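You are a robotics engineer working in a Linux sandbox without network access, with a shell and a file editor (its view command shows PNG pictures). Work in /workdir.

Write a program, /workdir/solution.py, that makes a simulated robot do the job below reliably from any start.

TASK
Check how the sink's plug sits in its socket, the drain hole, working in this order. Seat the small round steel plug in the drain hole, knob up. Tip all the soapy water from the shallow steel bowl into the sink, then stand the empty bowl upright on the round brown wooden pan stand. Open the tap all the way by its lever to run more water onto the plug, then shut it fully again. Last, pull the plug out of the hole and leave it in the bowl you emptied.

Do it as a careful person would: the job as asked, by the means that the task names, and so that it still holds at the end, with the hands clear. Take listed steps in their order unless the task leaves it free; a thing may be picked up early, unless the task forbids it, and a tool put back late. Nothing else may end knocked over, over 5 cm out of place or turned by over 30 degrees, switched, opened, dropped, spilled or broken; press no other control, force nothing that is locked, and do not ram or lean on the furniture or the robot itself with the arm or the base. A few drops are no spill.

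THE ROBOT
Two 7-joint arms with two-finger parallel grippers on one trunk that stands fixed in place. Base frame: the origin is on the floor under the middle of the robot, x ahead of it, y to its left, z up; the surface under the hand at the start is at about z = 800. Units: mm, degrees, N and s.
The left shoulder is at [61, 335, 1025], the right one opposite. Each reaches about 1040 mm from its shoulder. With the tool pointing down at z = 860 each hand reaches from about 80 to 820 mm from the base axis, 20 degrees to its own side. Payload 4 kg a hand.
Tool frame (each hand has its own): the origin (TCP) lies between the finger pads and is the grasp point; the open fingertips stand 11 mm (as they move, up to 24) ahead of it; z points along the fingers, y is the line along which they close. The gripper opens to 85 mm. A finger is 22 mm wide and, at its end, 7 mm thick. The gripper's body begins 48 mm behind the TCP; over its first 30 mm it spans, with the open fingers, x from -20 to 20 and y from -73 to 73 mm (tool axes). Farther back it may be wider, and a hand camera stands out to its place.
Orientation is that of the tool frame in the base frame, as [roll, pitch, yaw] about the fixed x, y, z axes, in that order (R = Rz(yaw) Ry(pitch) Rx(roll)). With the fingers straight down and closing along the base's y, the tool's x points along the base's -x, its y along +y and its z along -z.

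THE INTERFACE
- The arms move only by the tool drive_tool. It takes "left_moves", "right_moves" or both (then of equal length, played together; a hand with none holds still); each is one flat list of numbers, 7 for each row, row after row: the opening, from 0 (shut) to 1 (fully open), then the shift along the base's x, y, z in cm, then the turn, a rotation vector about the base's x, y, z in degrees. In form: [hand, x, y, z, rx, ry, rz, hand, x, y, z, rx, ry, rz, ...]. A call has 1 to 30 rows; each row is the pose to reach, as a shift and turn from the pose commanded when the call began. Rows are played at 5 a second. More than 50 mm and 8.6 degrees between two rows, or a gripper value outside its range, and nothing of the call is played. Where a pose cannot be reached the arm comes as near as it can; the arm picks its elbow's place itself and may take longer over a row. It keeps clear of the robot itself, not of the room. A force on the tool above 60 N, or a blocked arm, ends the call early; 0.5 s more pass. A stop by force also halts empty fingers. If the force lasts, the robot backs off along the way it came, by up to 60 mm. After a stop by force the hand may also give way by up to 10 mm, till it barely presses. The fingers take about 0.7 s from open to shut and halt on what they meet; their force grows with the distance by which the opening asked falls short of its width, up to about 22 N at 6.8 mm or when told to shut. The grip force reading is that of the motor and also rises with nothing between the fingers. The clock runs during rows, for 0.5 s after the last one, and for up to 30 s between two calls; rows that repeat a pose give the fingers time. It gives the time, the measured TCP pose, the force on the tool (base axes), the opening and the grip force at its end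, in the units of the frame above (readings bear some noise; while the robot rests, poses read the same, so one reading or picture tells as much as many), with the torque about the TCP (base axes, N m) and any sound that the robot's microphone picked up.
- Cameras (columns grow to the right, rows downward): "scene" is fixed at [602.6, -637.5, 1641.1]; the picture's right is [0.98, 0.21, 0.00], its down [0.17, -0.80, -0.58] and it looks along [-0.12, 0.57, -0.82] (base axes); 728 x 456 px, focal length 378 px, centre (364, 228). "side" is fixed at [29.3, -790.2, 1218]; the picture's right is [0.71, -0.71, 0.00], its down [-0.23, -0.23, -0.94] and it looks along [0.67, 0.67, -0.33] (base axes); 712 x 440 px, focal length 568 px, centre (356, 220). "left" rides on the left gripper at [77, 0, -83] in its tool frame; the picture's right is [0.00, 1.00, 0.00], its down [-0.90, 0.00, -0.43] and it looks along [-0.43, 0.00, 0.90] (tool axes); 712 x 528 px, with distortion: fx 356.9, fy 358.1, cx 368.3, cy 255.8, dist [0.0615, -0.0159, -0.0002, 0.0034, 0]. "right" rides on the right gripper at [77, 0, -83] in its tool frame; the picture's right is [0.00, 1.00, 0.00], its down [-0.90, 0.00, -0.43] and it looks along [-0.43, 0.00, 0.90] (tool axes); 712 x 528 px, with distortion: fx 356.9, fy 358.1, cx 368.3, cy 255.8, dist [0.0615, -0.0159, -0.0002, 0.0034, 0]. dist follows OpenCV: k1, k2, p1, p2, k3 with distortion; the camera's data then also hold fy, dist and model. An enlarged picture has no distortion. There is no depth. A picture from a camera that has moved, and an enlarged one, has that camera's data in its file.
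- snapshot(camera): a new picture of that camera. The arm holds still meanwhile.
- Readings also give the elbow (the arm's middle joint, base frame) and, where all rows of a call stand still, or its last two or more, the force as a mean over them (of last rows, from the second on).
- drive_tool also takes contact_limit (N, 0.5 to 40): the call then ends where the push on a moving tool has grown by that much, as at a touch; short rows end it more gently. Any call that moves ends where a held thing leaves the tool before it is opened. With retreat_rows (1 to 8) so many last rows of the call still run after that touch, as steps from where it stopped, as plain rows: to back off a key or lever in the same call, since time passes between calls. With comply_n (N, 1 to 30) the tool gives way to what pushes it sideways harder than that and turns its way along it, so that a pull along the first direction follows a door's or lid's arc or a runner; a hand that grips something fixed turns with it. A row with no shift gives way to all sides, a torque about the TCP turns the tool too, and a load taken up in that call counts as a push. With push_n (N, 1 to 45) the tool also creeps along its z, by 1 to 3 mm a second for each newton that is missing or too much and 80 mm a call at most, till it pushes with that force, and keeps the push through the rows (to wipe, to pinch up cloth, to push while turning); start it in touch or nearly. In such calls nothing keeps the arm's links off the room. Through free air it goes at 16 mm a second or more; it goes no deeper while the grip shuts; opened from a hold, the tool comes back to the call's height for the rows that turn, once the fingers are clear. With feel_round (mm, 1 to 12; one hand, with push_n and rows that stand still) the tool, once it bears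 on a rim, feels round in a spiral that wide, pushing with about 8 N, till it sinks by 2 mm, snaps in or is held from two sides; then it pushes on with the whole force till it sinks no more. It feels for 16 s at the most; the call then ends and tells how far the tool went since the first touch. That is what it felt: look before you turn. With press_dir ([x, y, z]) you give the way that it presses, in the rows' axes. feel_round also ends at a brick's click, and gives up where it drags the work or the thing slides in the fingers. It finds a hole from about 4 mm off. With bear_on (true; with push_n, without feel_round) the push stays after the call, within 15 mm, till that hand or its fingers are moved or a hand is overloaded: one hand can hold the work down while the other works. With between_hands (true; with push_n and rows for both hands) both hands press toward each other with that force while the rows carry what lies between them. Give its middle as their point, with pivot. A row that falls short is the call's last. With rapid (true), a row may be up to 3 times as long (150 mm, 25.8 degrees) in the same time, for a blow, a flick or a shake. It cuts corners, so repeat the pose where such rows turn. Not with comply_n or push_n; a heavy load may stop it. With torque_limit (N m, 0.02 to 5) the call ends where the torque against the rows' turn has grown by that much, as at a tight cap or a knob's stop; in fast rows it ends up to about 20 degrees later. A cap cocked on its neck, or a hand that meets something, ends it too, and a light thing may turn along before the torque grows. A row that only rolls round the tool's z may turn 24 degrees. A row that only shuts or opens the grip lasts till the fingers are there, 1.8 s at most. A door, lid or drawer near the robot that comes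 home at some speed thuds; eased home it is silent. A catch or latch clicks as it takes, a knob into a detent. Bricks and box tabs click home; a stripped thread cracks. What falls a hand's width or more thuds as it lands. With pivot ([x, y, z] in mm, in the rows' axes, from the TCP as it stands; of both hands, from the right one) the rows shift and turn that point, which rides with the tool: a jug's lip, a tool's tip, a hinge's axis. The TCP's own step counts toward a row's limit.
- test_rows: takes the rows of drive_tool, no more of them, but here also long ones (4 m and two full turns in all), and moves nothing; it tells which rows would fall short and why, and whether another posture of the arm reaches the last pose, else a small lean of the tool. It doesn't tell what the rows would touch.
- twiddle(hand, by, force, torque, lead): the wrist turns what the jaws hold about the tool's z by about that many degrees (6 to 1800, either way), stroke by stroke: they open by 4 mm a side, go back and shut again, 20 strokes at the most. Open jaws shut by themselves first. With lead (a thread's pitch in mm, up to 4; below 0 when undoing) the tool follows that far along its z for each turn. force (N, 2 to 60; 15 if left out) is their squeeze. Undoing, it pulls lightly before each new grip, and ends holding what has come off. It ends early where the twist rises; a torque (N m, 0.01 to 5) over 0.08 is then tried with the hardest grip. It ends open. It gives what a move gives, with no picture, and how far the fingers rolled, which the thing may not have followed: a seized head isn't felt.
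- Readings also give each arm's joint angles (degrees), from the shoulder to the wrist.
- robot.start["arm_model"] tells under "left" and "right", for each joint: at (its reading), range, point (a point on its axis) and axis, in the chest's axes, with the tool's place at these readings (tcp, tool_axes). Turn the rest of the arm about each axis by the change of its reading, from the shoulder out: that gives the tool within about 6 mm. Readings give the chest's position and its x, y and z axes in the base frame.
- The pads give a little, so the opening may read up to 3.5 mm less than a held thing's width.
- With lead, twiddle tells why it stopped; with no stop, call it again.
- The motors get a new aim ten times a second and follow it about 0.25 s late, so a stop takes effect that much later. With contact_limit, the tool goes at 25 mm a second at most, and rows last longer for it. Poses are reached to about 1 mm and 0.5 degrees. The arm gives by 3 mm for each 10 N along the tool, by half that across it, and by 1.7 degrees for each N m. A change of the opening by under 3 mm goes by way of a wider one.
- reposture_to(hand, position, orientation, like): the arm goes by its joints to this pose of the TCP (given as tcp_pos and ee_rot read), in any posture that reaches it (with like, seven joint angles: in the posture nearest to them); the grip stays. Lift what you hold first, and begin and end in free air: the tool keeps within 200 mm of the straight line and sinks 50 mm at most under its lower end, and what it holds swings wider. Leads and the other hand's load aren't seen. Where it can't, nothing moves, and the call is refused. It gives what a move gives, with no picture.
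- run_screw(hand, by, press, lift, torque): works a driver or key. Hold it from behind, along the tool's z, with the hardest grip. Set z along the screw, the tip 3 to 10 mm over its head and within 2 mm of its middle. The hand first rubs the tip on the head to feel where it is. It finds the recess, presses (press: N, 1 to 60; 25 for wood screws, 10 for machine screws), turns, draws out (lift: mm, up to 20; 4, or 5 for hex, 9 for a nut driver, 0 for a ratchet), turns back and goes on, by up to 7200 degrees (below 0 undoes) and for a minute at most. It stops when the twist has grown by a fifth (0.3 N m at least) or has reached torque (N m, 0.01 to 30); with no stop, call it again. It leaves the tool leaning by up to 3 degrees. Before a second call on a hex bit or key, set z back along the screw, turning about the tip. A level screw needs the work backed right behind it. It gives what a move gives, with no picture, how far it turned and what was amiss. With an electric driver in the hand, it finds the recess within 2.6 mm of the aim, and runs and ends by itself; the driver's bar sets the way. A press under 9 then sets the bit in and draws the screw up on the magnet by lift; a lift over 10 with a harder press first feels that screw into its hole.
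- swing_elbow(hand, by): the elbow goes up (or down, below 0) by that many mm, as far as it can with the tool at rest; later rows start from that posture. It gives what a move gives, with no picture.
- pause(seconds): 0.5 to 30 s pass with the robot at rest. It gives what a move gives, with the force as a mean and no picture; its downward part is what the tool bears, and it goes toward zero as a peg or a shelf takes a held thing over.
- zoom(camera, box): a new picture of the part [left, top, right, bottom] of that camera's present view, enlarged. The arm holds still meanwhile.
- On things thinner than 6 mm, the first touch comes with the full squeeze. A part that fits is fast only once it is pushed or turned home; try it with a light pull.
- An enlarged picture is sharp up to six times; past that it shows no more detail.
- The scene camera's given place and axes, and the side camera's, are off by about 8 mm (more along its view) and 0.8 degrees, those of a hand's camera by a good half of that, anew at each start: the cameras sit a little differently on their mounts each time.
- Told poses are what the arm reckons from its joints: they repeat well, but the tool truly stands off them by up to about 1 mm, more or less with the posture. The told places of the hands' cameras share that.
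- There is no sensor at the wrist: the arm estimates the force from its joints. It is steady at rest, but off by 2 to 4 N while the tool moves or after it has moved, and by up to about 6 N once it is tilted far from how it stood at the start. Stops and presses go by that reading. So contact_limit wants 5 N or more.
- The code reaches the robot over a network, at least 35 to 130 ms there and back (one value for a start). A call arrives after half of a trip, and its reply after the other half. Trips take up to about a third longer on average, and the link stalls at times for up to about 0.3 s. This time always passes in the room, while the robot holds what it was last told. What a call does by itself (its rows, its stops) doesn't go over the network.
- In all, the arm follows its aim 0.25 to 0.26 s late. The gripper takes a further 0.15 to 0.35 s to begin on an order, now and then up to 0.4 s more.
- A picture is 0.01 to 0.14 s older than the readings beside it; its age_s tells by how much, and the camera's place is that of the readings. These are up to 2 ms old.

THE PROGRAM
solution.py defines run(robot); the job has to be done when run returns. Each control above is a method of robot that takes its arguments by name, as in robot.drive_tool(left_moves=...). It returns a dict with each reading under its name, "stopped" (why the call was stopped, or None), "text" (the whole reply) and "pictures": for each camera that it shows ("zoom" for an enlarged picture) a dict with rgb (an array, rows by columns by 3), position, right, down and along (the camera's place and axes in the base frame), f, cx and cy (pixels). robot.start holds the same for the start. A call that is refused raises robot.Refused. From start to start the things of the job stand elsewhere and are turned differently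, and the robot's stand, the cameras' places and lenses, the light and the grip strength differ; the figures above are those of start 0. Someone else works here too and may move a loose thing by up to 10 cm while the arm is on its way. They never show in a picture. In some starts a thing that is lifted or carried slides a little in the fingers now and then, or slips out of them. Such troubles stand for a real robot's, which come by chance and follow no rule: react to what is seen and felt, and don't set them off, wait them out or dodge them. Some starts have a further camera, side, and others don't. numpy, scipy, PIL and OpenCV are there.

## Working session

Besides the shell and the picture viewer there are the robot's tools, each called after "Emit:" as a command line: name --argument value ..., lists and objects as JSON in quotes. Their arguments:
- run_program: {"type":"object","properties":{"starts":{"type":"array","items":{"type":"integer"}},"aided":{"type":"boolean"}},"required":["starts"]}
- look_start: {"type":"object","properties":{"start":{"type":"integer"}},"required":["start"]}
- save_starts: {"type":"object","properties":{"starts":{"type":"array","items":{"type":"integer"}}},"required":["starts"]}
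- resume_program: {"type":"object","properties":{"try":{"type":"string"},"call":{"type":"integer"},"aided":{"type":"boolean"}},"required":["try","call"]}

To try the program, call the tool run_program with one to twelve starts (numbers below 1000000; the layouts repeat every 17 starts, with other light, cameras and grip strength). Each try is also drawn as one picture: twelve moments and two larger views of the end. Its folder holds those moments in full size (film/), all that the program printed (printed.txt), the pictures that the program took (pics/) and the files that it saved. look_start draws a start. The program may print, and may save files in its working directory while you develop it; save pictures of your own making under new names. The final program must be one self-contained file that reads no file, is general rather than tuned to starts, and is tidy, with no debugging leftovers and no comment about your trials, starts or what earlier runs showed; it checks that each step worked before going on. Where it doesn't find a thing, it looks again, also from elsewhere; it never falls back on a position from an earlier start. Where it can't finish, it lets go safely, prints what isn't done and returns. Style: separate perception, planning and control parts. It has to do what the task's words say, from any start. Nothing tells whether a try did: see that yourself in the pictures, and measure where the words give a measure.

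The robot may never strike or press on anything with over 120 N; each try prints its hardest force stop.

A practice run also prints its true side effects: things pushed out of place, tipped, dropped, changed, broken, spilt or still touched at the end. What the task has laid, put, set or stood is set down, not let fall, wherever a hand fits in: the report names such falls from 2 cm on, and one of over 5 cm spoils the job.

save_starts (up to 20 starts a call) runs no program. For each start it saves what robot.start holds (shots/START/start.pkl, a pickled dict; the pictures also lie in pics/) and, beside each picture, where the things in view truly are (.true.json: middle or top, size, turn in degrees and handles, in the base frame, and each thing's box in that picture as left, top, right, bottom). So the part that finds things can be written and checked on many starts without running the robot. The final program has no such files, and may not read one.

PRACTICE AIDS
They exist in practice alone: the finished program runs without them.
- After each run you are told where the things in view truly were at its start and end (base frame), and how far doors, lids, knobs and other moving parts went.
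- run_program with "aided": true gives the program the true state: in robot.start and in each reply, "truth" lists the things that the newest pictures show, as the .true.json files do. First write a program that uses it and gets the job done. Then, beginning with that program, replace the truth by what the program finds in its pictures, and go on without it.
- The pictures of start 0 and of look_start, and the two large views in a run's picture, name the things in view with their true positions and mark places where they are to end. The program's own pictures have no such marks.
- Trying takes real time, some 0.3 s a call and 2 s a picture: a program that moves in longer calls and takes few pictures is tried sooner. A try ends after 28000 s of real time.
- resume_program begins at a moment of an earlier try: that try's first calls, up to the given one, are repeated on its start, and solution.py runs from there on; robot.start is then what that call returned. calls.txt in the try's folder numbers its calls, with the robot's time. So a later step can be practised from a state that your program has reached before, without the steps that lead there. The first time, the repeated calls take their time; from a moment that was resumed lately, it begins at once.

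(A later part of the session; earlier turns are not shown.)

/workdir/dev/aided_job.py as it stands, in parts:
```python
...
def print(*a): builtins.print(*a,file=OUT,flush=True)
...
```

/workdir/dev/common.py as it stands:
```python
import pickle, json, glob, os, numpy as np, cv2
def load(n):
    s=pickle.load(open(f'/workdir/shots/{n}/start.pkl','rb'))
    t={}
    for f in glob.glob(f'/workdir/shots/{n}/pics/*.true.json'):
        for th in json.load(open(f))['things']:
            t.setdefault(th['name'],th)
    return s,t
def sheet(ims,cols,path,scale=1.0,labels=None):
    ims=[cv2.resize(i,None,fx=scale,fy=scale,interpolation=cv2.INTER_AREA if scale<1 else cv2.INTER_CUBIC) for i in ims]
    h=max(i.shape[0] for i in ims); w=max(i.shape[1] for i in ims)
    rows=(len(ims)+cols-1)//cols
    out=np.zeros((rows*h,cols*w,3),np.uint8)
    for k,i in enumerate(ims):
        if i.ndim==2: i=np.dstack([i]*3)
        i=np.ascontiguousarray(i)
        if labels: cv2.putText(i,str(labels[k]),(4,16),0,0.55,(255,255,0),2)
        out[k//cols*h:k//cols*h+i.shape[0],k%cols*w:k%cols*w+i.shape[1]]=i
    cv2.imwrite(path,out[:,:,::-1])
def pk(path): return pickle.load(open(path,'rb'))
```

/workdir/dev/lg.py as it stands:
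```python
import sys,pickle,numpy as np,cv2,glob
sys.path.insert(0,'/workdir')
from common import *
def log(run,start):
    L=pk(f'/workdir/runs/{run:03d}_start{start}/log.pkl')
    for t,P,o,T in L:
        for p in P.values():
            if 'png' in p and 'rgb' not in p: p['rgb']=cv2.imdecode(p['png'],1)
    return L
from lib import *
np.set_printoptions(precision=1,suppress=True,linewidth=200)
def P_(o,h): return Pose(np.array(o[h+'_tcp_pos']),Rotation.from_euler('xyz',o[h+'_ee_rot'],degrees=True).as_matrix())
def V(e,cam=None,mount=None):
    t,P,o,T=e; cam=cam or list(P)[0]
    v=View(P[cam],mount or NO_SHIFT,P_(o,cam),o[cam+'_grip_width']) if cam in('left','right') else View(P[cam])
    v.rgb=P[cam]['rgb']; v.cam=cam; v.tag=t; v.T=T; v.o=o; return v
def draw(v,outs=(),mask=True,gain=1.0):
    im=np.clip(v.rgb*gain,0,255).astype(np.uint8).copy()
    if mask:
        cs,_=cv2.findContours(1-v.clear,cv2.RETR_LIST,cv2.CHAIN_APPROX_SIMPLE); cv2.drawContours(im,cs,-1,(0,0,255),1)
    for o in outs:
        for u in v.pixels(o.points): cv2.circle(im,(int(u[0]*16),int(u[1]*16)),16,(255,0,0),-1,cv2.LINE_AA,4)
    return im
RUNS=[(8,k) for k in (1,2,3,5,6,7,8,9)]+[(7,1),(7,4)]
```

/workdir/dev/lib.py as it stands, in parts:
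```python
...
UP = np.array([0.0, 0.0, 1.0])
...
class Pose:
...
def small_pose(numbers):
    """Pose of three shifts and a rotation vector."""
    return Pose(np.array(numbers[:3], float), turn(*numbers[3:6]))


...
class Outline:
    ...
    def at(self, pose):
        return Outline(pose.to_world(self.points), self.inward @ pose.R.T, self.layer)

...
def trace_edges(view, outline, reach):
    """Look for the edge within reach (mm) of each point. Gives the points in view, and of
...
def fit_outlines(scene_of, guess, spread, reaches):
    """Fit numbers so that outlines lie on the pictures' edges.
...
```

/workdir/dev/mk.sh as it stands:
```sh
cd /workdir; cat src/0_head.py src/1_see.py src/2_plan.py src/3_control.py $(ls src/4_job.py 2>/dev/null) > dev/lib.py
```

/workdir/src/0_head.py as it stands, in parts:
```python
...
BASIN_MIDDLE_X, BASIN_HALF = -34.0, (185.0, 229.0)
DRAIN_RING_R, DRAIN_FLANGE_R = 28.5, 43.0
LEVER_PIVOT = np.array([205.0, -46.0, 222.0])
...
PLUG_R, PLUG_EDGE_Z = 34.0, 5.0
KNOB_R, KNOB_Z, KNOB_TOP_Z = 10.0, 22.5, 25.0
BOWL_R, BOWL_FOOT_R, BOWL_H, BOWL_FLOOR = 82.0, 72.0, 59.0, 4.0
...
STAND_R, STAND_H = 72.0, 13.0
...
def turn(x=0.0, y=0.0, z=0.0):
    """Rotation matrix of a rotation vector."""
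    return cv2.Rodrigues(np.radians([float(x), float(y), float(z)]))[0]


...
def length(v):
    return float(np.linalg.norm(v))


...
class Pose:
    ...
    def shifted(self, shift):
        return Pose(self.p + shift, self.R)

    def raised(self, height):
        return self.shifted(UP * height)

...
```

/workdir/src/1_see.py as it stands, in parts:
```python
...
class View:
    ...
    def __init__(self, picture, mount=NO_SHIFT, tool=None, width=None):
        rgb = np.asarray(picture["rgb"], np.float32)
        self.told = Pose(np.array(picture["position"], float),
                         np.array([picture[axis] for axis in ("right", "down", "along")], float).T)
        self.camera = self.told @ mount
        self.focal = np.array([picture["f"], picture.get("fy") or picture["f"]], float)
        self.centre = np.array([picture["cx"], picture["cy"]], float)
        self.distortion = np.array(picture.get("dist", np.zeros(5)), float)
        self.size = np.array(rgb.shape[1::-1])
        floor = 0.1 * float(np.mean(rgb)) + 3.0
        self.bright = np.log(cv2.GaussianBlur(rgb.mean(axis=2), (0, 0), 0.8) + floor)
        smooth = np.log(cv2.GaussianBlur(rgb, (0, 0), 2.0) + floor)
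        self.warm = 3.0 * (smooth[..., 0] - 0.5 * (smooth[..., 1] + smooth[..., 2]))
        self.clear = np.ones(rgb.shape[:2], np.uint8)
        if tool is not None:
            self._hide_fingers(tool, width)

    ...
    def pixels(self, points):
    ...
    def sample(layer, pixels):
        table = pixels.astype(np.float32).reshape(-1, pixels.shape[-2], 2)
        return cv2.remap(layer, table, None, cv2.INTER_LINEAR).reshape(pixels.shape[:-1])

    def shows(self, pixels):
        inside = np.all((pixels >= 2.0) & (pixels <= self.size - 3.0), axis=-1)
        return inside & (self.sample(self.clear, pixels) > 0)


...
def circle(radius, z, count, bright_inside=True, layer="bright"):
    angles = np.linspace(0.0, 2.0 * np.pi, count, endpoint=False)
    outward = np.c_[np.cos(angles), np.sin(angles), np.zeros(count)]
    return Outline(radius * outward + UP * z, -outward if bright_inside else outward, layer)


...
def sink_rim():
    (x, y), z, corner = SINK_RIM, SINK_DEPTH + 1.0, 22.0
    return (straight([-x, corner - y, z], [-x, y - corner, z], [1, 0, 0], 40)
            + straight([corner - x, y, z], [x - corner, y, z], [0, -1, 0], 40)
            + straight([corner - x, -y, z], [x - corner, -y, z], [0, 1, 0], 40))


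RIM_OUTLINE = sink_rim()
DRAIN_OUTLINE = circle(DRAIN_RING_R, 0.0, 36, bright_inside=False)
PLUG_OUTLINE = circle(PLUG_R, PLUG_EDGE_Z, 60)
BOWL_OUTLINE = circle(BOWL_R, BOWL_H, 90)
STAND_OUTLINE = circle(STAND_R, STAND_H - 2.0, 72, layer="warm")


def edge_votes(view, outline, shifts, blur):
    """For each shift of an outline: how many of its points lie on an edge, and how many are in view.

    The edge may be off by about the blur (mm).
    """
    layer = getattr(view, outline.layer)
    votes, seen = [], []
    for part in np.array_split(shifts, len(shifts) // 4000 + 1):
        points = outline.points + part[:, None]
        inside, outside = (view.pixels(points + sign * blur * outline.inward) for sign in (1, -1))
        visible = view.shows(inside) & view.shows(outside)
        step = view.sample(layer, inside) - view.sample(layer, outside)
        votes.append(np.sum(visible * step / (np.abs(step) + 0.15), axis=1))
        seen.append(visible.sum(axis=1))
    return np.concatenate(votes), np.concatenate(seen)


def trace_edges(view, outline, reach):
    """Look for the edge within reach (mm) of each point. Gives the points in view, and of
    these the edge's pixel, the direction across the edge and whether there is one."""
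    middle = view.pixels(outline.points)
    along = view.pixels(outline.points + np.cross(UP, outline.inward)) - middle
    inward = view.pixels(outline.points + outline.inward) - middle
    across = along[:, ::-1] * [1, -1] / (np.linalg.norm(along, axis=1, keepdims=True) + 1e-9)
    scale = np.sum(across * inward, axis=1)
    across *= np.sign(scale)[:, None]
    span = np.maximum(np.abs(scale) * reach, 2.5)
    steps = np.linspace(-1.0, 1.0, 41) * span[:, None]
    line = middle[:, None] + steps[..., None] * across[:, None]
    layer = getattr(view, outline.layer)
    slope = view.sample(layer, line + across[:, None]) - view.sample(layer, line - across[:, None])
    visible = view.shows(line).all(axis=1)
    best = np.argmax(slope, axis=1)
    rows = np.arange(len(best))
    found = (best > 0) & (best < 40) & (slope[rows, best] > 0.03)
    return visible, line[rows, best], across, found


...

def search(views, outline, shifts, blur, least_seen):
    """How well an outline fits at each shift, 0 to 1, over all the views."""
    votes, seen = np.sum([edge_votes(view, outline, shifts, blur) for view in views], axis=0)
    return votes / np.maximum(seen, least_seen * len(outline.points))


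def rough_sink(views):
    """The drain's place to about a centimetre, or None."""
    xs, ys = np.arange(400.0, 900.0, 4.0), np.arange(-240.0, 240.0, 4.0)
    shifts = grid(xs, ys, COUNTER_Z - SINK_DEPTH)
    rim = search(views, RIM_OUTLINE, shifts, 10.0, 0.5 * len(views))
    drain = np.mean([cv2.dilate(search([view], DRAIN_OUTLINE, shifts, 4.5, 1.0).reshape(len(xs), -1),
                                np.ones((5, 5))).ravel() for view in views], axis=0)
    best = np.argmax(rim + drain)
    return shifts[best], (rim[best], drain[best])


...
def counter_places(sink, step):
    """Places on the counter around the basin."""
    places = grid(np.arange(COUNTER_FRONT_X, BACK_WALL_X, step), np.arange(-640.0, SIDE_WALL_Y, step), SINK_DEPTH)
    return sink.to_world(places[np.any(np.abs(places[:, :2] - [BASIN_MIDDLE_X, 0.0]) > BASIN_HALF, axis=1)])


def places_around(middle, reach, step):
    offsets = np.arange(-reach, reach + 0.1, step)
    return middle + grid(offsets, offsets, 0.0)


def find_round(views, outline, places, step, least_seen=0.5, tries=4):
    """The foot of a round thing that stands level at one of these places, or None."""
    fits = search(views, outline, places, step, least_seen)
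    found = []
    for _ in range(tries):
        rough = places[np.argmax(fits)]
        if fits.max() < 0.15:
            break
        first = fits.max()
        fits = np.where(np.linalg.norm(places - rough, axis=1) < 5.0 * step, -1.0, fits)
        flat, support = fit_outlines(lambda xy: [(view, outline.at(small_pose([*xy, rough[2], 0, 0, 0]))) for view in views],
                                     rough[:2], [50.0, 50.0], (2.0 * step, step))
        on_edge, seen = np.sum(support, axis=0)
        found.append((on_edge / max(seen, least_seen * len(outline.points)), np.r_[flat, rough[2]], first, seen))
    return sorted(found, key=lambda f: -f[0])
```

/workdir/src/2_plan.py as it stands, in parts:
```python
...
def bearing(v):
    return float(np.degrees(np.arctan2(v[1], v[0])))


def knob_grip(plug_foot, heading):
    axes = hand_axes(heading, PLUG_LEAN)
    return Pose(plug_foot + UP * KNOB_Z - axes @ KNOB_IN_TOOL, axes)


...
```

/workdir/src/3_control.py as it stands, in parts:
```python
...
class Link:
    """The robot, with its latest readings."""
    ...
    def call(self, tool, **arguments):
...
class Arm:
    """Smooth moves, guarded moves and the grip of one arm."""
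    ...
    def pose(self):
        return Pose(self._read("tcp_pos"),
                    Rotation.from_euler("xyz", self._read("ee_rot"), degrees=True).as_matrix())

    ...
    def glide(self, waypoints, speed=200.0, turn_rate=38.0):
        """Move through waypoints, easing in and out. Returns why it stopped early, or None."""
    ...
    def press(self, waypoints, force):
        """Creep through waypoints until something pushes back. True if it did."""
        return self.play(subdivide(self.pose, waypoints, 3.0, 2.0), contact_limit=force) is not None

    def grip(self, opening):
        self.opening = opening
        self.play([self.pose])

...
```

View /workdir/view/a.png

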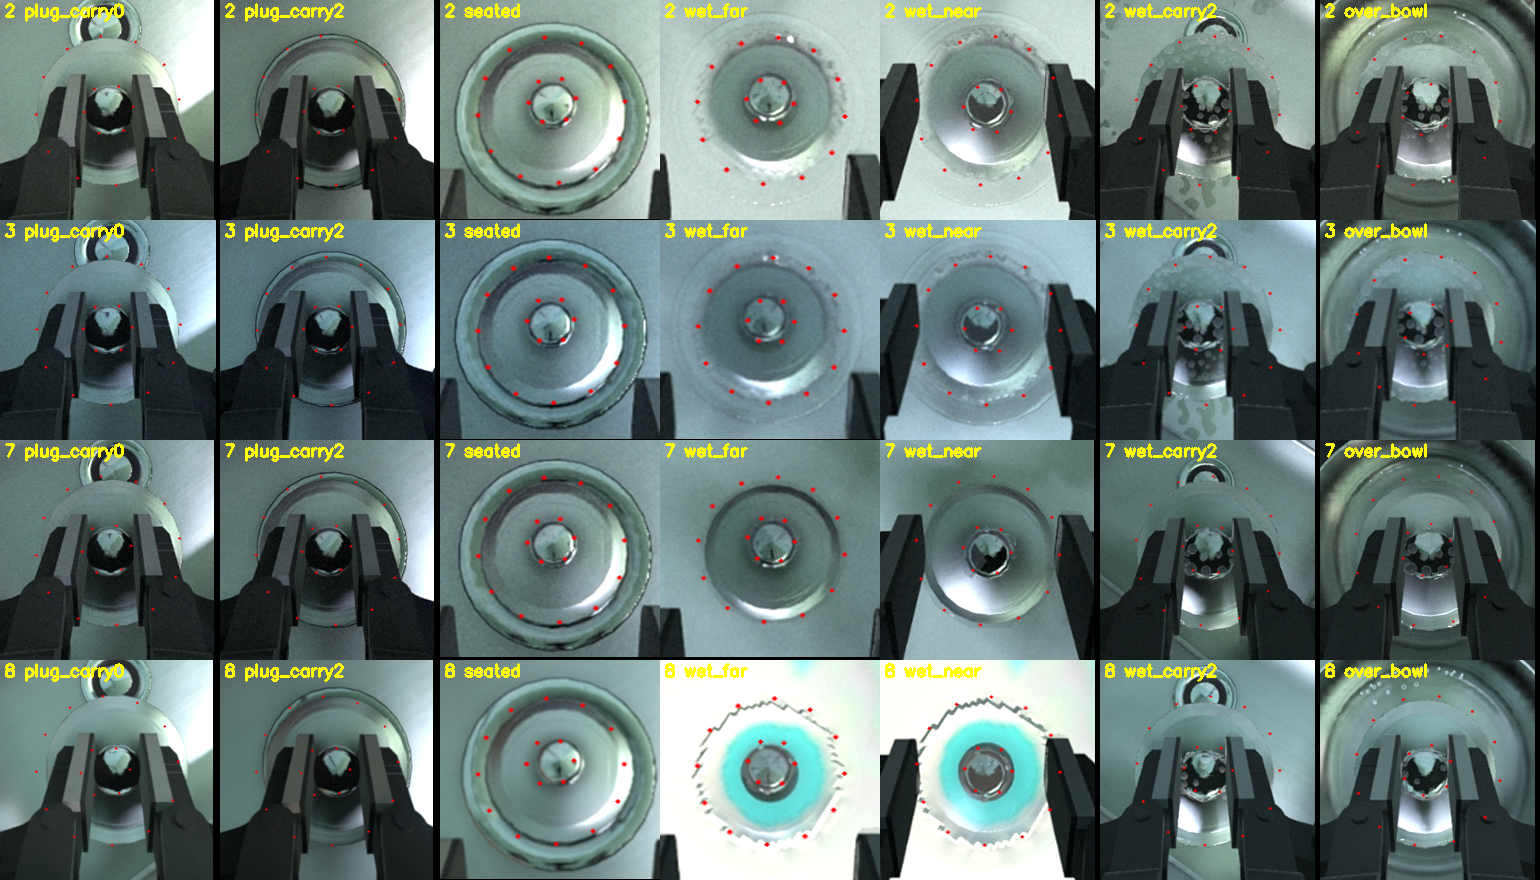

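View /workdir/view/b.png

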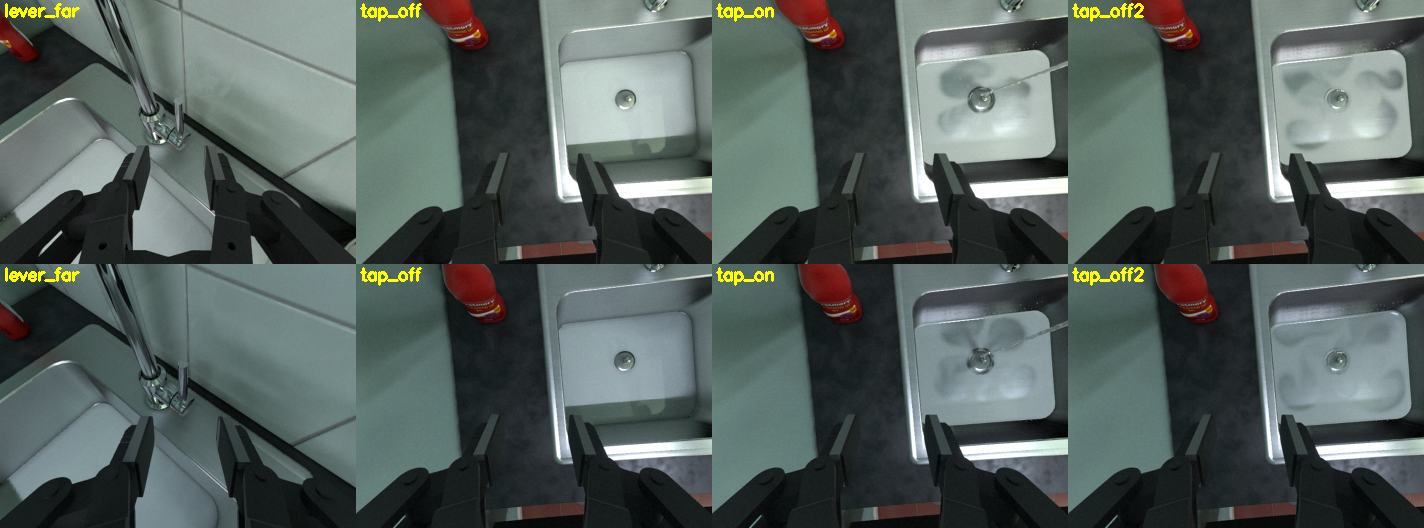

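```bash
cd /workdir; python - <<'E'
s=open('src/1_see.py').read()
s=s.replace('''        self.clear = np.ones''','''        gx, gy = (cv2.Sobel(self.bright, cv2.CV_32F, *order) / 8.0 for order in ((1, 0), (0, 1)))
        self.lines = np.dstack([gx * gx - gy * gy, 2.0 * gx * gy]) / (gx * gx + gy * gy + 0.02 ** 2)[..., None]
        self.clear = np.ones''')
a=s.index('def edge_votes'); b=s.index('def trace_edges')
s=s[:a]+'''def crossings(view, points, inward):
    """Pixels of edge points, unit directions across the edge there, and pixels per mm that way."""
    middle = view.pixels(points)
    tangent = np.cross(inward, np.where(np.abs(inward[..., 2:]) < 0.9, UP, [1.0, 0.0, 0.0]))
    along, ahead = (view.pixels(points + way) - middle for way in (tangent, inward))
    across = along[..., ::-1] * [1, -1] / (np.linalg.norm(along, axis=-1, keepdims=True) + 1e-9)
    scale = np.sum(across * ahead, axis=-1)
    return middle, across * np.sign(scale)[..., None], np.abs(scale)


def edge_votes(view, outline, shifts, blur):
    """For each shift of an outline: how many of its points lie on an edge, and how many are in view.

    The edge may be off by about the blur (mm).
    """
    if outline.layer == "lines":
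        distance = np.min(np.linalg.norm(shifts + outline.points.mean(axis=0) - view.camera.p, axis=1))
        field = cv2.GaussianBlur(view.lines * view.clear[..., None], (0, 0), max(0.45 * blur * view.focal[0] / distance, 0.6))
        field /= np.linalg.norm(field, axis=2, keepdims=True) + 0.06
    votes, seen = [], []
    for part in np.array_split(shifts, len(shifts) // 4000 + 1):
        points = outline.points + part[:, None]
        inside, outside = (view.pixels(points + sign * blur * outline.inward) for sign in (1, -1))
        visible = view.shows(inside) & view.shows(outside)
        if outline.layer == "lines":
            middle, (dx, dy) = (inside + outside) / 2.0, np.moveaxis(inside - outside, -1, 0)
            vote = (view.sample(field[..., 0], middle) * (dx * dx - dy * dy)
                    + view.sample(field[..., 1], middle) * 2.0 * dx * dy) / (dx * dx + dy * dy + 1e-9)
            vote = vote * np.abs(vote)
        else:
            layer = getattr(view, outline.layer)
            step = view.sample(layer, inside) - view.sample(layer, outside)
            vote = step / (np.abs(step) + 0.15)
        votes.append(np.sum(visible * vote, axis=1))
        seen.append(visible.sum(axis=1))
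    return np.concatenate(votes), np.concatenate(seen)


'''+s[b:]
open('src/1_see.py','w').write(s)
E
sh dev/mk.sh; cd dev; cat > t_rad.py <<'E'
from lg import *
cal=pk('cal.pkl'); B='steel bowl of soapy water'
def prof(key,tags,z,radii):
    acc=[]
    for r,n in RUNS:
        if (r,n) in((7,1),(8,8)): continue
        L=log(r,n); sink,M=cal[r,n]
        for e in L:
            if e[0] in tags and list(e[1])[0] in M:
                cam=list(e[1])[0]; v=V(e,cam,M[cam]); T=e[3][key]; c=np.array(T['centre'][:2]+[T['foot_top_z'][0]])
                pl=places_around(c,3,.5)
                acc.append([search([v],circle(R,z,60,layer='lines'),pl,.3,.3).max() for R in radii])
    print(key,tags,z); print(' '.join(f'{R:.0f}:{a:.2f}' for R,a in zip(radii,np.mean(acc,0))))
prof('plug',('seated',),25,np.arange(6,13.))
prof('plug',('wet_far',),25,np.arange(6,13.))
prof('plug',('seated',),5,np.arange(24,48.))
prof('plug',('wet_far',),5,np.arange(24,48.))
prof('plug',('plug_hover',),5,np.arange(24,40.))
prof('plug',('done',),5,np.arange(24,40.))
prof(B,('bowl_hover',),59,np.arange(78,88.))
prof(B,('bowl_stood',),59,np.arange(78,88.))
prof(B,('survey3',),59,np.arange(78,88.))
E
python t_rad.py
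```

```text
plug ('seated',) 25
6:0.31 7:0.43 8:0.69 9:0.66 10:0.63 11:0.65 12:0.66
plug ('wet_far',) 25
6:0.35 7:0.45 8:0.64 9:0.58 10:0.60 11:0.66 12:0.68
plug ('seated',) 5
24:0.44 25:0.49 26:0.59 27:0.73 28:0.61 29:0.58 30:0.66 31:0.64 32:0.62 33:0.72 34:0.75 35:0.75 36:0.75 37:0.77 38:0.78 39:0.76 40:0.78 41:0.78 42:0.80 43:0.79 44:0.76 45:0.81 46:0.75 47:0.51
plug ('wet_far',) 5
24:0.50 25:0.55 26:0.60 27:0.63 28:0.60 29:0.57 30:0.55 31:0.54 32:0.53 33:0.50 34:0.42 35:0.44 36:0.37 37:0.32 38:0.29 39:0.26 40:0.26 41:0.22 42:0.24 43:0.25 44:0.26 45:0.27 46:0.20 47:0.17
plug ('plug_hover',) 5
24:0.41 25:0.43 26:0.50 27:0.65 28:0.55 29:0.53 30:0.62 31:0.62 32:0.60 33:0.84 34:0.84 35:0.73 36:0.65 37:0.56 38:0.47 39:0.36
plug ('done',) 5
24:0.34 25:0.38 26:0.43 27:0.55 28:0.54 29:0.50 30:0.53 31:0.57 32:0.57 33:0.61 34:0.67 35:0.74 36:0.76 37:0.79 38:0.77 39:0.70
steel bowl of soapy water ('bowl_hover',) 59
78:0.64 79:0.68 80:0.70 81:0.71 82:0.76 83:0.81 84:0.75 85:0.57 86:0.47 87:0.39
steel bowl of soapy water ('bowl_stood',) 59
78:0.65 79:0.69 80:0.71 81:0.76 82:0.80 83:0.82 84:0.74 85:0.62 86:0.52 87:0.43
steel bowl of soapy water ('survey3',) 59
78:0.70 79:0.78 80:0.81 81:0.84 82:0.86 83:0.86 84:0.87 85:0.85 86:0.80 87:0.69
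```

```bash
cd /workdir; python - <<'E'
s=open('src/1_see.py').read()
a=s.index('RIM_OUTLINE = sink_rim()'); b=s.index('def crossings')
s=s[:a]+'''RIM_OUTLINE = sink_rim()
DRAIN_OUTLINE = circle(DRAIN_RING_R, 0.0, 36, bright_inside=False)
FLANGE_OUTLINE = circle(DRAIN_FLANGE_R, 0.0, 48, layer="lines")
KNOB_OUTLINE = circle(KNOB_R + 1.0, KNOB_Z, 24, layer="lines")
PLUG_OUTLINE = circle(PLUG_R - 0.5, PLUG_EDGE_Z, 48, layer="lines")
BOWL_OUTLINE = circle(BOWL_R + 0.5, BOWL_H, 90, layer="lines")

# A shape is the outlines by which a thing is known.
PLUG_SHAPE = (KNOB_OUTLINE, PLUG_OUTLINE)
PLUG_ON_DARK_SHAPE = (*PLUG_SHAPE, circle(PLUG_R - 0.5, PLUG_EDGE_Z, 48))
BOWL_SHAPE = (BOWL_OUTLINE, circle(BOWL_R + 0.5, BOWL_H, 45))
STAND_SHAPE = (circle(STAND_R, STAND_H / 2.0, 72, layer="warm"),)


'''+s[b:]
a=s.index('def crossings'); b=s.index('def edge_votes'); s=s[:a]+s[b:]
s=s.replace('''    layer = getattr(view, outline.layer)
    slope = view.sample(layer, line + across[:, None]) - view.sample(layer, line - across[:, None])
''','''    slope = view.sample(view.bright, line + across[:, None]) - view.sample(view.bright, line - across[:, None])
    if outline.layer == "lines":
        slope = np.abs(slope)
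''')
a=s.index('def search'); b=s.index('def rough_sink')
s=s[:a]+'''def search(views, shape, shifts, blur, least_seen):
    """How well a shape fits at each shift, 0 to 1, over all the views.

    Points that are hidden count against it once less than the share least_seen is in view.
    """
    votes, seen = np.sum([edge_votes(view, outline, shifts, blur) for view in views for outline in shape], axis=0)
    return votes / np.maximum(seen, least_seen * sum(len(outline.points) for outline in shape))


'''+s[b:]
s=s.replace("search(views, RIM_OUTLINE,","search(views, [RIM_OUTLINE],").replace("search([view], DRAIN_OUTLINE,","search([view], [DRAIN_OUTLINE],")
a=s.index('def find_round')
s=s[:a]+'''def find_round(views, shape, places, step, least_seen=0.5, tries=4):
    """The foot of a round thing that stands level at one of these places, or None."""
    fits = search(views, shape, places, step, least_seen)
    found = []
    for _ in range(tries):
        rough = places[np.argmax(fits)]
        fits = np.where(np.linalg.norm(places - rough, axis=1) < 4.0 * step, -1.0, fits)
        near = places_around(rough, 1.5 * step, 0.15 * step)
        fine = search(views, shape, near, 0.45 * step, least_seen)
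        weight = np.maximum(fine - fine.max() + 0.04, 0.0)
        found.append((fine.max(), weight @ near / weight.sum()))
    return sorted(found, key=lambda f: -f[0])
'''
open('src/1_see.py','w').write(s)
s=open('src/0_head.py').read().replace("28.5, 43.0","28.5, 45.0"); open('src/0_head.py','w').write(s)
E
sh dev/mk.sh; cd dev; cat > t_find.py <<'E'
from lg import *
import time
cal=pk('cal.pkl'); B='steel bowl of soapy water'; S='wooden pan stand'
cases=[('plug',PLUG_ON_DARK_SHAPE,4.,t,'left','counter') for t in('survey','plug_hover','plug_near')]+[(B,BOWL_SHAPE,5.,t,'right','counter') for t in('survey','bowl_hover','bowl_near')]+[(B,BOWL_SHAPE,5.,t,'right','stand') for t in('bowl_stood','survey3','done')]+[(S,STAND_SHAPE,5.,'survey','right','counter')]
cases+=[('plug',PLUG_SHAPE,3.,t,c,'near') for t,c in(('seated','left'),('watch','left'),('wet_far','right'),('wet_near','right'),('done','right'),('survey5','right'))]+[('plug',(KNOB_OUTLINE,),2.,t,c,'near') for t,c in(('seated','left'),('seated_near','left'),('wet_far','right'),('wet_near','right'),('done','right'))]
Ls={k:log(*k) for k in RUNS if k!=(7,1)}
for key,shape,step,tag,cam,where in cases:
    out=[];t0=time.time()
    for k,L in Ls.items():
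        sink,M=cal[k]
        e=next((e for e in L if e[0]==tag and cam in e[1] and key in e[3]),None)
        if e is None: continue
        v=V(e,cam,M[cam]); T=e[3][key]; c=np.array(T['centre'][:2]+[T['foot_top_z'][0]])
        pl=counter_places(sink,step)+UP*STAND_H*(where=='stand') if where!='near' else places_around(c+[.7,-1.1,0],100 if len(shape)>1 else 25,step)
        F=find_round([v],shape,pl,step); d=(F[0][1]-c)
        out.append(f"{d[0]:.1f},{d[1]:.1f} {F[0][0]*100:.0f}/{100*max([f[0] for f in F[1:] if length(f[1]-F[0][1])>6]+[0]):.0f}")
    print(key[:5],len(shape),tag,' | '.join(out),f'{(time.time()-t0)/len(out):.1f}s')
E
python t_find.py
```

```text
plug 3 survey -0.3,-2.5 76/32 | -0.1,-0.6 75/30 | -0.2,-0.7 77/43 | -2.5,-1.6 83/47 | 0.7,0.1 73/35 | -0.6,-0.9 79/28 | 0.2,-1.5 72/37 | -0.3,-0.6 75/34 | 0.0,-3.5 52/32 0.8s
plug 3 plug_hover 0.3,1.3 76/21 | 0.1,0.5 78/22 | -0.3,-0.5 81/19 | -0.1,-1.0 79/27 | 0.5,-0.8 83/46 | -0.4,-0.6 79/37 | 5.3,0.7 77/18 | 0.3,-0.0 79/36 | 1.6,-2.8 76/24 0.8s
plug 3 plug_near -1.1,-0.1 77/21 | 0.1,0.5 65/25 | 0.2,-0.7 74/24 | 0.3,-2.3 69/39 | 1.3,-1.8 75/25 | -0.8,-2.2 67/20 | 6.0,-0.4 70/31 | 0.2,-0.8 72/27 | 1.7,-3.3 70/25 0.9s
steel 2 survey -0.4,-0.5 79/43 | 2.2,1.0 86/43 | 0.6,2.6 80/45 | -1.1,0.7 77/45 | 0.3,-0.1 80/44 | -2.1,-1.2 79/40 | -1.2,1.2 83/46 | -0.4,0.4 83/41 | -0.3,-1.0 82/38 0.6s
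steel 2 bowl_hover 0.4,1.2 79/33 | -2.1,0.6 85/35 | -0.5,1.0 86/41 | -1.4,-1.4 76/34 | -3.8,-0.7 85/35 | -1.7,-1.1 83/34 0.6s
steel 2 bowl_near 0.3,1.1 77/34 | -2.0,1.1 84/48 | 0.4,1.0 83/33 | -0.7,-1.9 72/33 | -3.6,-2.4 82/44 | -2.7,-0.0 84/34 0.6s
steel 2 bowl_stood 1.6,2.6 66/39 | -0.4,3.3 80/39 | 0.5,1.7 83/33 | -2.6,-0.5 76/35 | -3.0,1.4 81/42 | -0.3,0.4 73/40 0.6s
steel 2 survey3 -1.7,2.3 87/32 | 0.1,2.5 80/42 | -2.8,1.3 88/43 | -5.7,-0.4 88/38 | -2.7,-0.1 76/37 | -1.7,0.0 85/45 0.6s
steel 2 done -10.0,-8.5 49/39 | 1.9,3.0 71/50 | -0.6,-1.0 71/50 | -2.5,-1.3 72/47 | -2.5,0.7 72/45 | -0.5,-0.0 73/46 0.6s
woode 1 survey -0.5,-1.1 65/27 | -1.3,1.5 69/28 | 1.0,1.0 63/30 | -3.8,-0.4 67/25 | -1.2,0.5 69/20 | -4.4,-2.7 70/30 | -2.1,-0.1 65/38 | -0.8,-1.9 62/28 | 0.5,-1.7 63/27 0.3s
plug 2 seated 0.5,-0.1 75/49 | -0.8,0.6 71/49 | -0.3,0.4 71/55 | -0.9,-1.7 73/54 | 0.1,-0.8 74/52 | -1.7,0.3 73/48 | -1.2,-3.9 73/43 | -1.0,0.5 72/52 | -2.3,-2.1 71/49 0.2s
plug 2 watch -0.4,-0.5 62/53 | -1.6,3.7 62/56 | -2.4,3.2 61/54 | -2.0,-1.8 63/56 | -0.5,-1.0 61/55 | -1.9,-0.8 60/52 | 1.4,2.1 59/54 | -1.8,2.1 64/57 | -3.6,1.0 62/56 0.2s
plug 2 wet_far -1.1,1.3 50/39 | -3.3,2.7 60/41 | 1.2,-1.9 44/34 | -1.4,-1.4 67/34 | -3.1,0.2 48/30 | -2.7,0.7 47/30 0.2s
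plug 2 wet_near 3.0,6.1 48/48 | 0.7,1.8 52/46 | 3.5,-1.6 52/33 | 0.8,-3.3 53/33 | -2.0,0.1 60/33 | -0.5,2.0 52/28 0.2s
plug 2 done 4.6,2.6 60/28 | 4.9,1.1 62/49 | 0.9,-0.4 68/38 | -0.1,-1.0 63/31 | 0.8,-0.3 65/31 | 1.7,-1.3 59/30 0.2s
plug 2 survey5 -4.0,6.4 55/52 | 2.6,6.9 57/48 | -2.4,-0.0 66/53 | -7.1,2.1 62/52 | -0.9,0.3 59/50 | -3.2,0.6 57/52 0.2s
plug 1 seated -0.0,0.1 71/32 | -1.2,-1.3 67/31 | -2.0,3.7 66/31 | -2.2,-1.9 67/30 | -1.0,-0.7 67/32 | -1.2,1.4 66/33 | -1.9,-4.4 67/29 | -1.6,1.3 69/29 | -3.5,-0.1 64/30 0.1s
plug 1 seated_near -0.1,1.8 58/38 | 0.5,-2.2 58/35 | -1.1,-1.8 62/45 | -0.0,-0.8 61/41 | -0.0,-2.2 62/35 | -1.4,-2.4 58/48 | -1.2,-5.5 58/46 | -1.3,-2.1 59/43 | -2.9,-3.9 60/37 0.1s
plug 1 wet_far -0.2,2.5 68/21 | -2.3,3.7 70/25 | 0.3,-3.4 63/40 | -3.8,-1.1 65/24 | -4.5,-0.5 71/35 | -1.8,0.7 76/0 0.1s
plug 1 wet_near 2.8,5.3 60/38 | 1.3,2.3 66/41 | 2.6,3.1 66/61 | 1.1,-4.7 59/53 | -0.9,0.6 76/29 | -0.2,3.3 71/21 0.1s
plug 1 done 5.0,3.1 61/31 | 3.4,0.9 57/28 | 0.6,-3.2 67/50 | -1.9,-3.0 58/35 | -0.6,3.1 58/55 | 0.0,-2.6 61/31 0.1s
```

```bash
cd /workdir; sed -n 20,32p runs/008_start2/calls.txt; cat > dev/e6.py <<'E'

import pickle
def run(robot):
    st=pickle.load(open('/workdir/shots/2/start.pkl','rb'))
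    for k in('arm_model','chest position','chest axes'): robot.start.setdefault(k,st[k])
    link=Link(robot); a=Arm(link,'left'); a.opening=0.
    D=np.array([623.,0,630]); hs=bearing(D-a.model.shoulder)-5; log=[]
    def see(tag):
        o=link.call('snapshot',camera='left'); T={t['name']:t for t in o['truth']}
        log.append((tag,{'left':{k:v for k,v in o['pictures']['left'].items() if k!='rgb'}|{'png':cv2.imencode('.png',o['pictures']['left']['rgb'])[1]}},{k:v for k,v in link.readings.items() if k not in('pictures','arm_model','truth')},T))
        p=T['plug']; print(tag,np.array(p['centre'])-D,p['tilt'],p['foot_top_z'],a.width,a.force); return np.array(p['centre'][:2]+[p['foot_top_z'][0]])
    for off in ([3,0,0],[0,5,0],[-7,0,0],[0,-10,0],[14,0,0],[0,22,0]):
        g=knob_grip(D+off,hs)
        a.glide([g.raised(20),g.raised(8)],speed=40); print(off,a.press([g.raised(-8)],8),a.pose.p-g.p); see('pressed'); a.grip(44.)
        a.glide([g.raised(35)],speed=60); see('near'); a.glide([g.shifted(-turn(z=hs)[:,0]*20+UP*70)]); f=see('far')
        g=knob_grip(f,hs); a.glide([g.raised(30),g],speed=50); a.grip(0); a.glide([g.raised(30)],speed=50)
    pickle.dump(log,open('log.pkl','wb'))
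E
cat src/0_head.py src/1_see.py src/2_plan.py src/3_control.py dev/e6.py > solution.py
```

```text
20 44.5 s snapshot
21 49.9 s drive_tool
22 50.0 s snapshot
23 52.1 s drive_tool
24 52.2 s snapshot
25 53.7 s drive_tool
26 53.8 s snapshot
27 55.7 s drive_tool
28 55.8 s snapshot
29 57.6 s drive_tool
30 57.6 s snapshot
31 58.8 s drive_tool
32 60.6 s drive_tool
```

Emit:
resume_program --try "008_start2" --call 26 --aided true

```text
start 2: the program ran to its end; ended at 142 s after 66 calls; force stops 0; side effects: sink sink drain1 plug is still touched; picture: runs/009_start2/film.png
truly, at the start (base frame, mm): plug middle [445.0, 420.0, 813.0], turned -86.0 degrees; kitchen sink plug hole top [623.0, 0.0, 630.0], turned -90.0 degrees; steel bowl of soapy water middle [528.0, -359.0, 829.0], turned -102.0 degrees; sink bowl middle [594.0, 0.0, 642.0], turned -90.0 degrees; wooden pan stand middle [825.0, -363.0, 807.0], turned -169.0 degrees; tap lever middle [828.0, -60.0, 872.0], turned to 0.0 degrees (shut 0.0, open 40.0); tap spout middle [750.0, 0.0, 1072.0], turned to 0.0 degrees (shut 0.0, open 60.0)
truly, at the end (base frame, mm): plug middle [624.0, 23.0, 674.0], turned 167.0 degrees; kitchen sink plug hole top [623.0, 0.0, 630.0], turned -90.0 degrees; steel bowl of soapy water middle [528.0, -359.0, 829.0], turned -102.0 degrees; sink bowl middle [594.0, 0.0, 642.0], turned -90.0 degrees; wooden pan stand middle [825.0, -363.0, 807.0], turned -169.0 degrees; tap lever middle [828.0, -60.0, 872.0], turned to 0.0 degrees (shut 0.0, open 40.0); tap spout middle [750.0, 0.0, 1072.0], turned to 0.0 degrees (shut 0.0, open 60.0)
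truly, parts that move: tap lever turns from 0 (shut) to 40 (open) degrees: 0 at the start, 0 to 0 on the way, 0 at the end; tap spout turns from 0 (shut) to 60 (open) degrees: 0 at the start, 0 to 0 on the way, 0 at the end
[3, 0, 0] True [ 0.40331704  0.29206953 -0.29541292]
pressed [ 5. -1. 13.] 0 [630.0, 657.0] 20.7 [-1.8 -1.6  0.8]
near [ 4. -1. 13.] 0 [630.0, 657.0] 44.4 [-0.5 -0.9 -2.2]
far [ 4. -1. 13.] 0 [630.0, 657.0] 44.4 [-1.3 -2.  -1. ]
[0, 5, 0] True [ 0.10331704 -0.10793047 -0.29541292]
pressed [ 0.  5. 14.] 0 [630.0, 657.0] 20.7 [-1.8 -0.1  0.2]
near [ 0.  5. 13.] 0 [630.0, 657.0] 44.4 [-2.1 -2.3 -0.4]
far [ 0.  5. 13.] 0 [630.0, 657.0] 44.4 [ 0.3 -1.8 -0.3]
[-7, 0, 0] True [-0.19668296  0.09206953  0.70458708]
pressed [-7.  0. 14.] 0 [630.0, 657.0] 20.7 [-1.8 -1.6 -1.5]
near [-7.  0. 13.] 0 [630.0, 657.0] 44.4 [-0.9 -2.  -1.3]
far [-7.  0. 13.] 0 [630.0, 657.0] 44.4 [-1.5 -2.7 -1.1]
[0, -10, 0] True [0.70331704 0.09206953 0.50458708]
pressed [ 1. -9. 14.] 0 [630.0, 657.0] 20.7 [-1.7 -1.5 -0.6]
near [ 1. -9. 13.] 0 [630.0, 657.0] 44.4 [-2.3 -1.  -2.6]
far [ 1. -9. 13.] 0 [630.0, 657.0] 44.4 [-2.  -1.7 -1.3]
[14, 0, 0] True [ 0.20331704 -0.40793047 -0.59541292]
pressed [14.  0. 14.] 0 [630.0, 657.0] 20.7 [-1.5 -2.1 -0.6]
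near [14.  1. 13.] 0 [630.0, 657.0] 44.4 [-1.5 -1.4 -1.9]
far [14.  1. 13.] 0 [630.0, 657.0] 44.4 [-1.5 -1.2 -1.2]
[0, 22, 0] True [ 0.70331704 -0.40793047  0.20458708]
pressed [ 1. 22. 14.] 0 [630.0, 657.0] 20.7 [-0.6 -1.3  0.3]
near [ 1. 22. 13.] 0 [630.0, 657.0] 44.4 [-1.3 -2.1 -1. ]
far [ 1. 22. 13.] 0 [630.0, 657.0] 44.4 [-0.4 -1.4  0.5]
```

```bash
cd /workdir/dev; python - <<'E'
from lg import *
cal=pk('cal.pkl'); sink,M=cal[8,2]
L=log(9,2); ims=[];lab=[]
for e in L:
    if e[0]=='far':
        v=V(e,'left',M['left']); T=e[3]['plug']; c=np.array(T['centre'][:2]+[T['foot_top_z'][0]])
        o=(circle(34,2,8)+circle(45,0,8)).at(Pose(c,np.eye(3))); im=draw(v,[circle(34,2,8).at(Pose(c,np.eye(3)))],gain=1.2,mask=False)
        u=v.pixels(np.array([[623.,0,630]]))[0].astype(int)
        im=im[u[1]-125:u[1]+125,u[0]-125:u[0]+125]; ims.append(cv2.resize(im,None,fx=2,fy=2,interpolation=cv2.INTER_CUBIC)); lab.append(str(c-[623,0,630]))
sheet(ims,3,'/workdir/view/a.png',1,lab)
E
```

```text
(no output)
```

View /workdir/view/a.png

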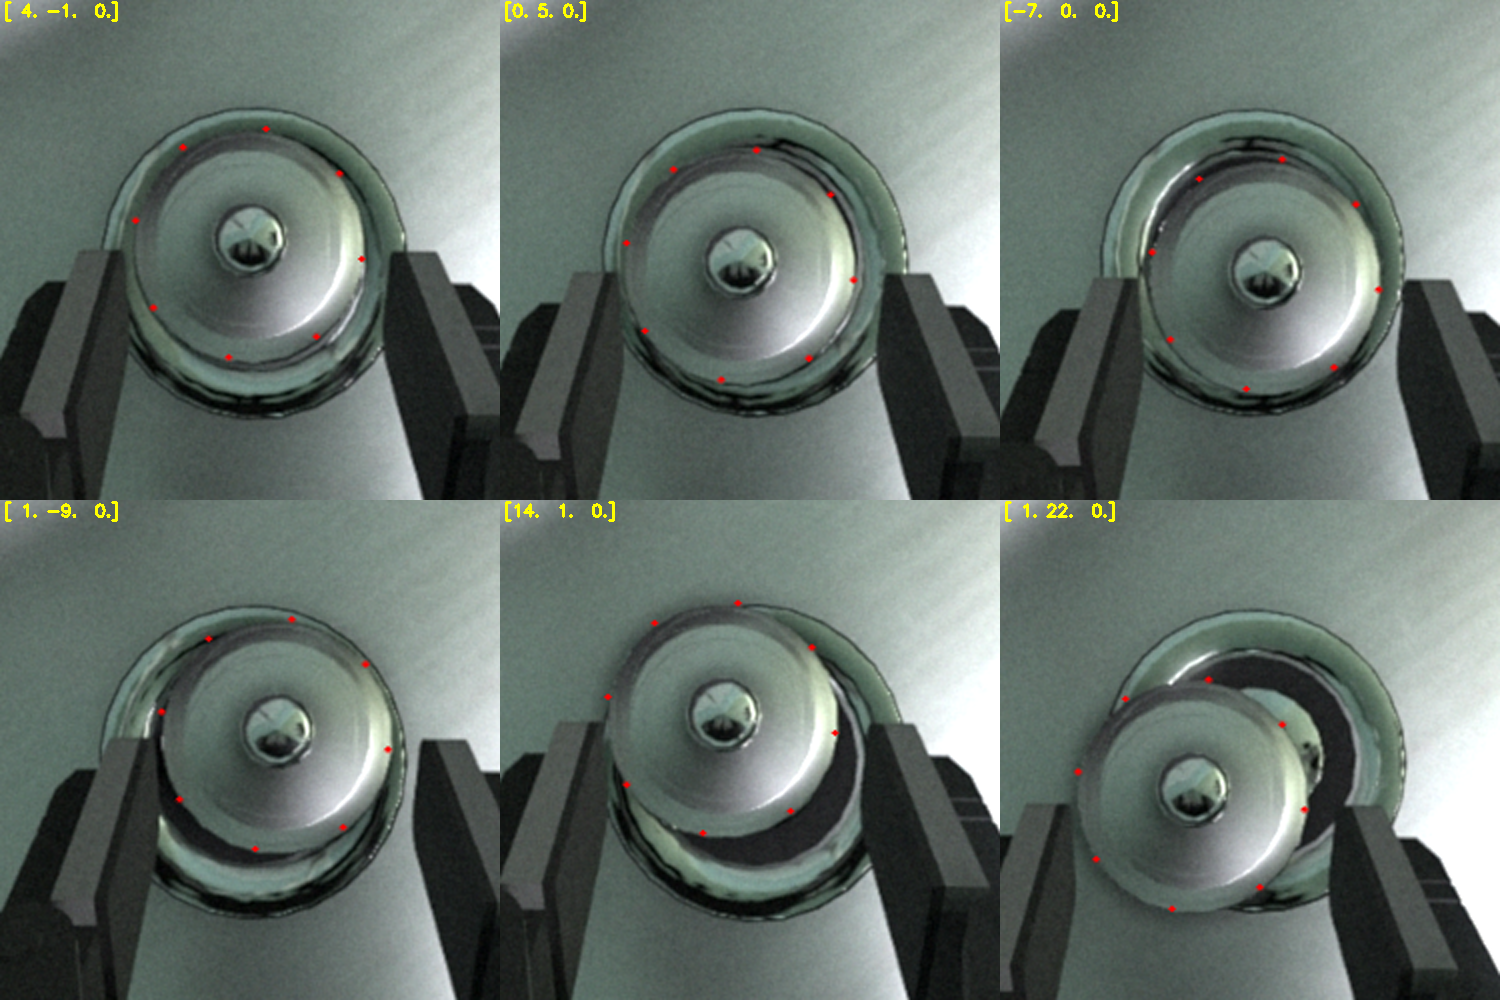

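```bash
cd /workdir/dev; cat > t_seat.py <<'E'
from lg import *
cal=pk('cal.pkl')
def ref(v,o,p,reaches):
    x,s=fit_outlines(lambda xy:[(v,o.at(small_pose([*xy,p[2],0,0,0])))],p[:2],[20,20],reaches); return np.r_[x,p[2]],s[0]
cases=[((8,2),e) for e in log(9,2) if e[0]=='far']+[(k,e) for k in RUNS for e in log(*k) if e[0] in('seated',)]
for kr,fr in((10.5,45.5),):
  for k,e in cases:
    sink,M=cal[k]; v=V(e,'left',M['left']); T=e[3]['plug']; c=np.array(T['centre'][:2]+[630.]); D=np.round(sink.p/[50,100,630])*0+[[573,623,673,723][np.argmin(np.abs(np.array([573,623,673,723])-sink.p[0]))],0,630]
    f=find_round([v],(KNOB_OUTLINE,circle(27,9,36,layer='lines')),places_around(sink.p,30,2),2.)[0]
    kn,s1=ref(v,circle(kr,22,36,bright_inside=False),f[1],(4,2.5,1.5))
    fl,s2=ref(v,circle(fr,0,60,bright_inside=False),sink.p,(5,3,1.5))
    print(k,e[0],'true',(c-D)[:2],'vote',(f[1]-c)[:2],round(f[0],2),'knob',(kn-c)[:2],s1,'flange',(fl-D)[:2],s2,'err',((kn-fl)-(c-D))[:2])
E
python t_seat.py
```

```text
(8, 2) far true [ 4. -1.] vote [-1.7 -0.2] 0.57 knob [-2.   0.6] (21, 36) flange [-0.7  0.2] (33, 42) err [-1.3  0.3]
(8, 2) far true [0. 5.] vote [-0.9  0.6] 0.56 knob [-1.7  1. ] (20, 36) flange [-0.9  0.1] (35, 43) err [-0.8  0.8]
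(8, 2) far true [-7.  0.] vote [-1.2  0.2] 0.56 knob [-0.4  1.8] (23, 36) flange [-0.9  0.2] (35, 43) err [0.5 1.6]
(8, 2) far true [ 1. -9.] vote [-1.3  0.2] 0.54 knob [-0.7  1.3] (24, 36) flange [-0.8  0.2] (32, 42) err [0.2 1.1]
(8, 2) far true [14.  1.] vote [-0.9 -0.2] 0.56 knob [-1.7  0.7] (16, 36) flange [1.3 0.7] (31, 39) err [-3. -0.]
(8, 2) far true [ 1. 22.] vote [-1.  -0.3] 0.56 knob [-1.8  0.5] (22, 36) flange [-1.   0.2] (36, 50) err [-0.8  0.3]
(8, 1) seated true [ 0. -1.] vote [-0.1  0.2] 0.71 knob [-0.8 -0.2] (24, 36) flange [-0.2  0.4] (50, 55) err [-0.6 -0.5]
(8, 2) seated true [ 1. -1.] vote [-1.2  1.3] 0.63 knob [-1.9  0.8] (25, 36) flange [-1.2  0.3] (55, 56) err [-0.7  0.5]
(8, 3) seated true [-1.  0.] vote [-0.9  1.2] 0.68 knob [-1.5  0.5] (25, 36) flange [-0.6  0.7] (53, 53) err [-0.9 -0.1]
(8, 5) seated true [1. 0.] vote [-1.5 -1. ] 0.67 knob [-2.2 -1.3] (25, 36) flange [-0.8 -0.8] (51, 51) err [-1.4 -0.5]
(8, 6) seated true [0. 0.] vote [-0.5  0.1] 0.67 knob [-1.4 -0.7] (26, 36) flange [-0.7  0.2] (50, 53) err [-0.7 -0.9]
(8, 7) seated true [0. 0.] vote [-1.6  0.3] 0.66 knob [-2.4 -0.4] (28, 36) flange [-1.5 -0.5] (56, 56) err [-1.   0.1]
(8, 8) seated true [ 0. -1.] vote [-1.7 -3.5] 0.67 knob [-1.  -1.4] (20, 36) flange [-1.5 -2.3] (38, 56) err [0.5 0.9]
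(8, 9) seated true [ 1. -1.] vote [-1.5  1.1] 0.65 knob [-2.2  0.6] (27, 36) flange [-0.6  0.7] (52, 54) err [-1.5 -0.1]
(7, 1) seated true [ 1. -1.] vote [-0.5  0.3] 0.69 knob [-1.3  0.1] (24, 36) flange [-0.2  0.4] (54, 54) err [-1.1 -0.2]
(7, 4) seated true [0. 0.] vote [-3.1 -1. ] 0.64 knob [-3.8 -2.1] (26, 36) flange [-2.9 -1.8] (52, 54) err [-0.9 -0.3]
```

```bash
cd /workdir/dev; python - <<'E'
from lg import *
cal=pk('cal.pkl'); ims=[]
for k in ((8,8),(8,9)):
    L=log(*k); sink,M=cal[k]
    for e in L[:5]:
        if 'left' in e[1]:
            v=V(e,'left',M['left']); im=draw(v,[],mask=False,gain=1.2)
            for o in (RIM_OUTLINE,DRAIN_OUTLINE):
                o=o.at(sink); vis,edge,ac,found=trace_edges(v,o,8); u=v.pixels(o.points)
                for a,b,f,w in zip(u,edge,found,vis):
                    if w:
                        cv2.circle(im,(int(a[0]*16),int(a[1]*16)),20,(255,0,0),-1,cv2.LINE_AA,4)
                        if f and length(a-b)>1.5: cv2.circle(im,(int(b[0]*16),int(b[1]*16)),20,(0,0,255),-1,cv2.LINE_AA,4)
            ims.append(im)
sheet(ims,3,'/workdir/view/a.png',0.75)
E
```

```text
(no output)
```

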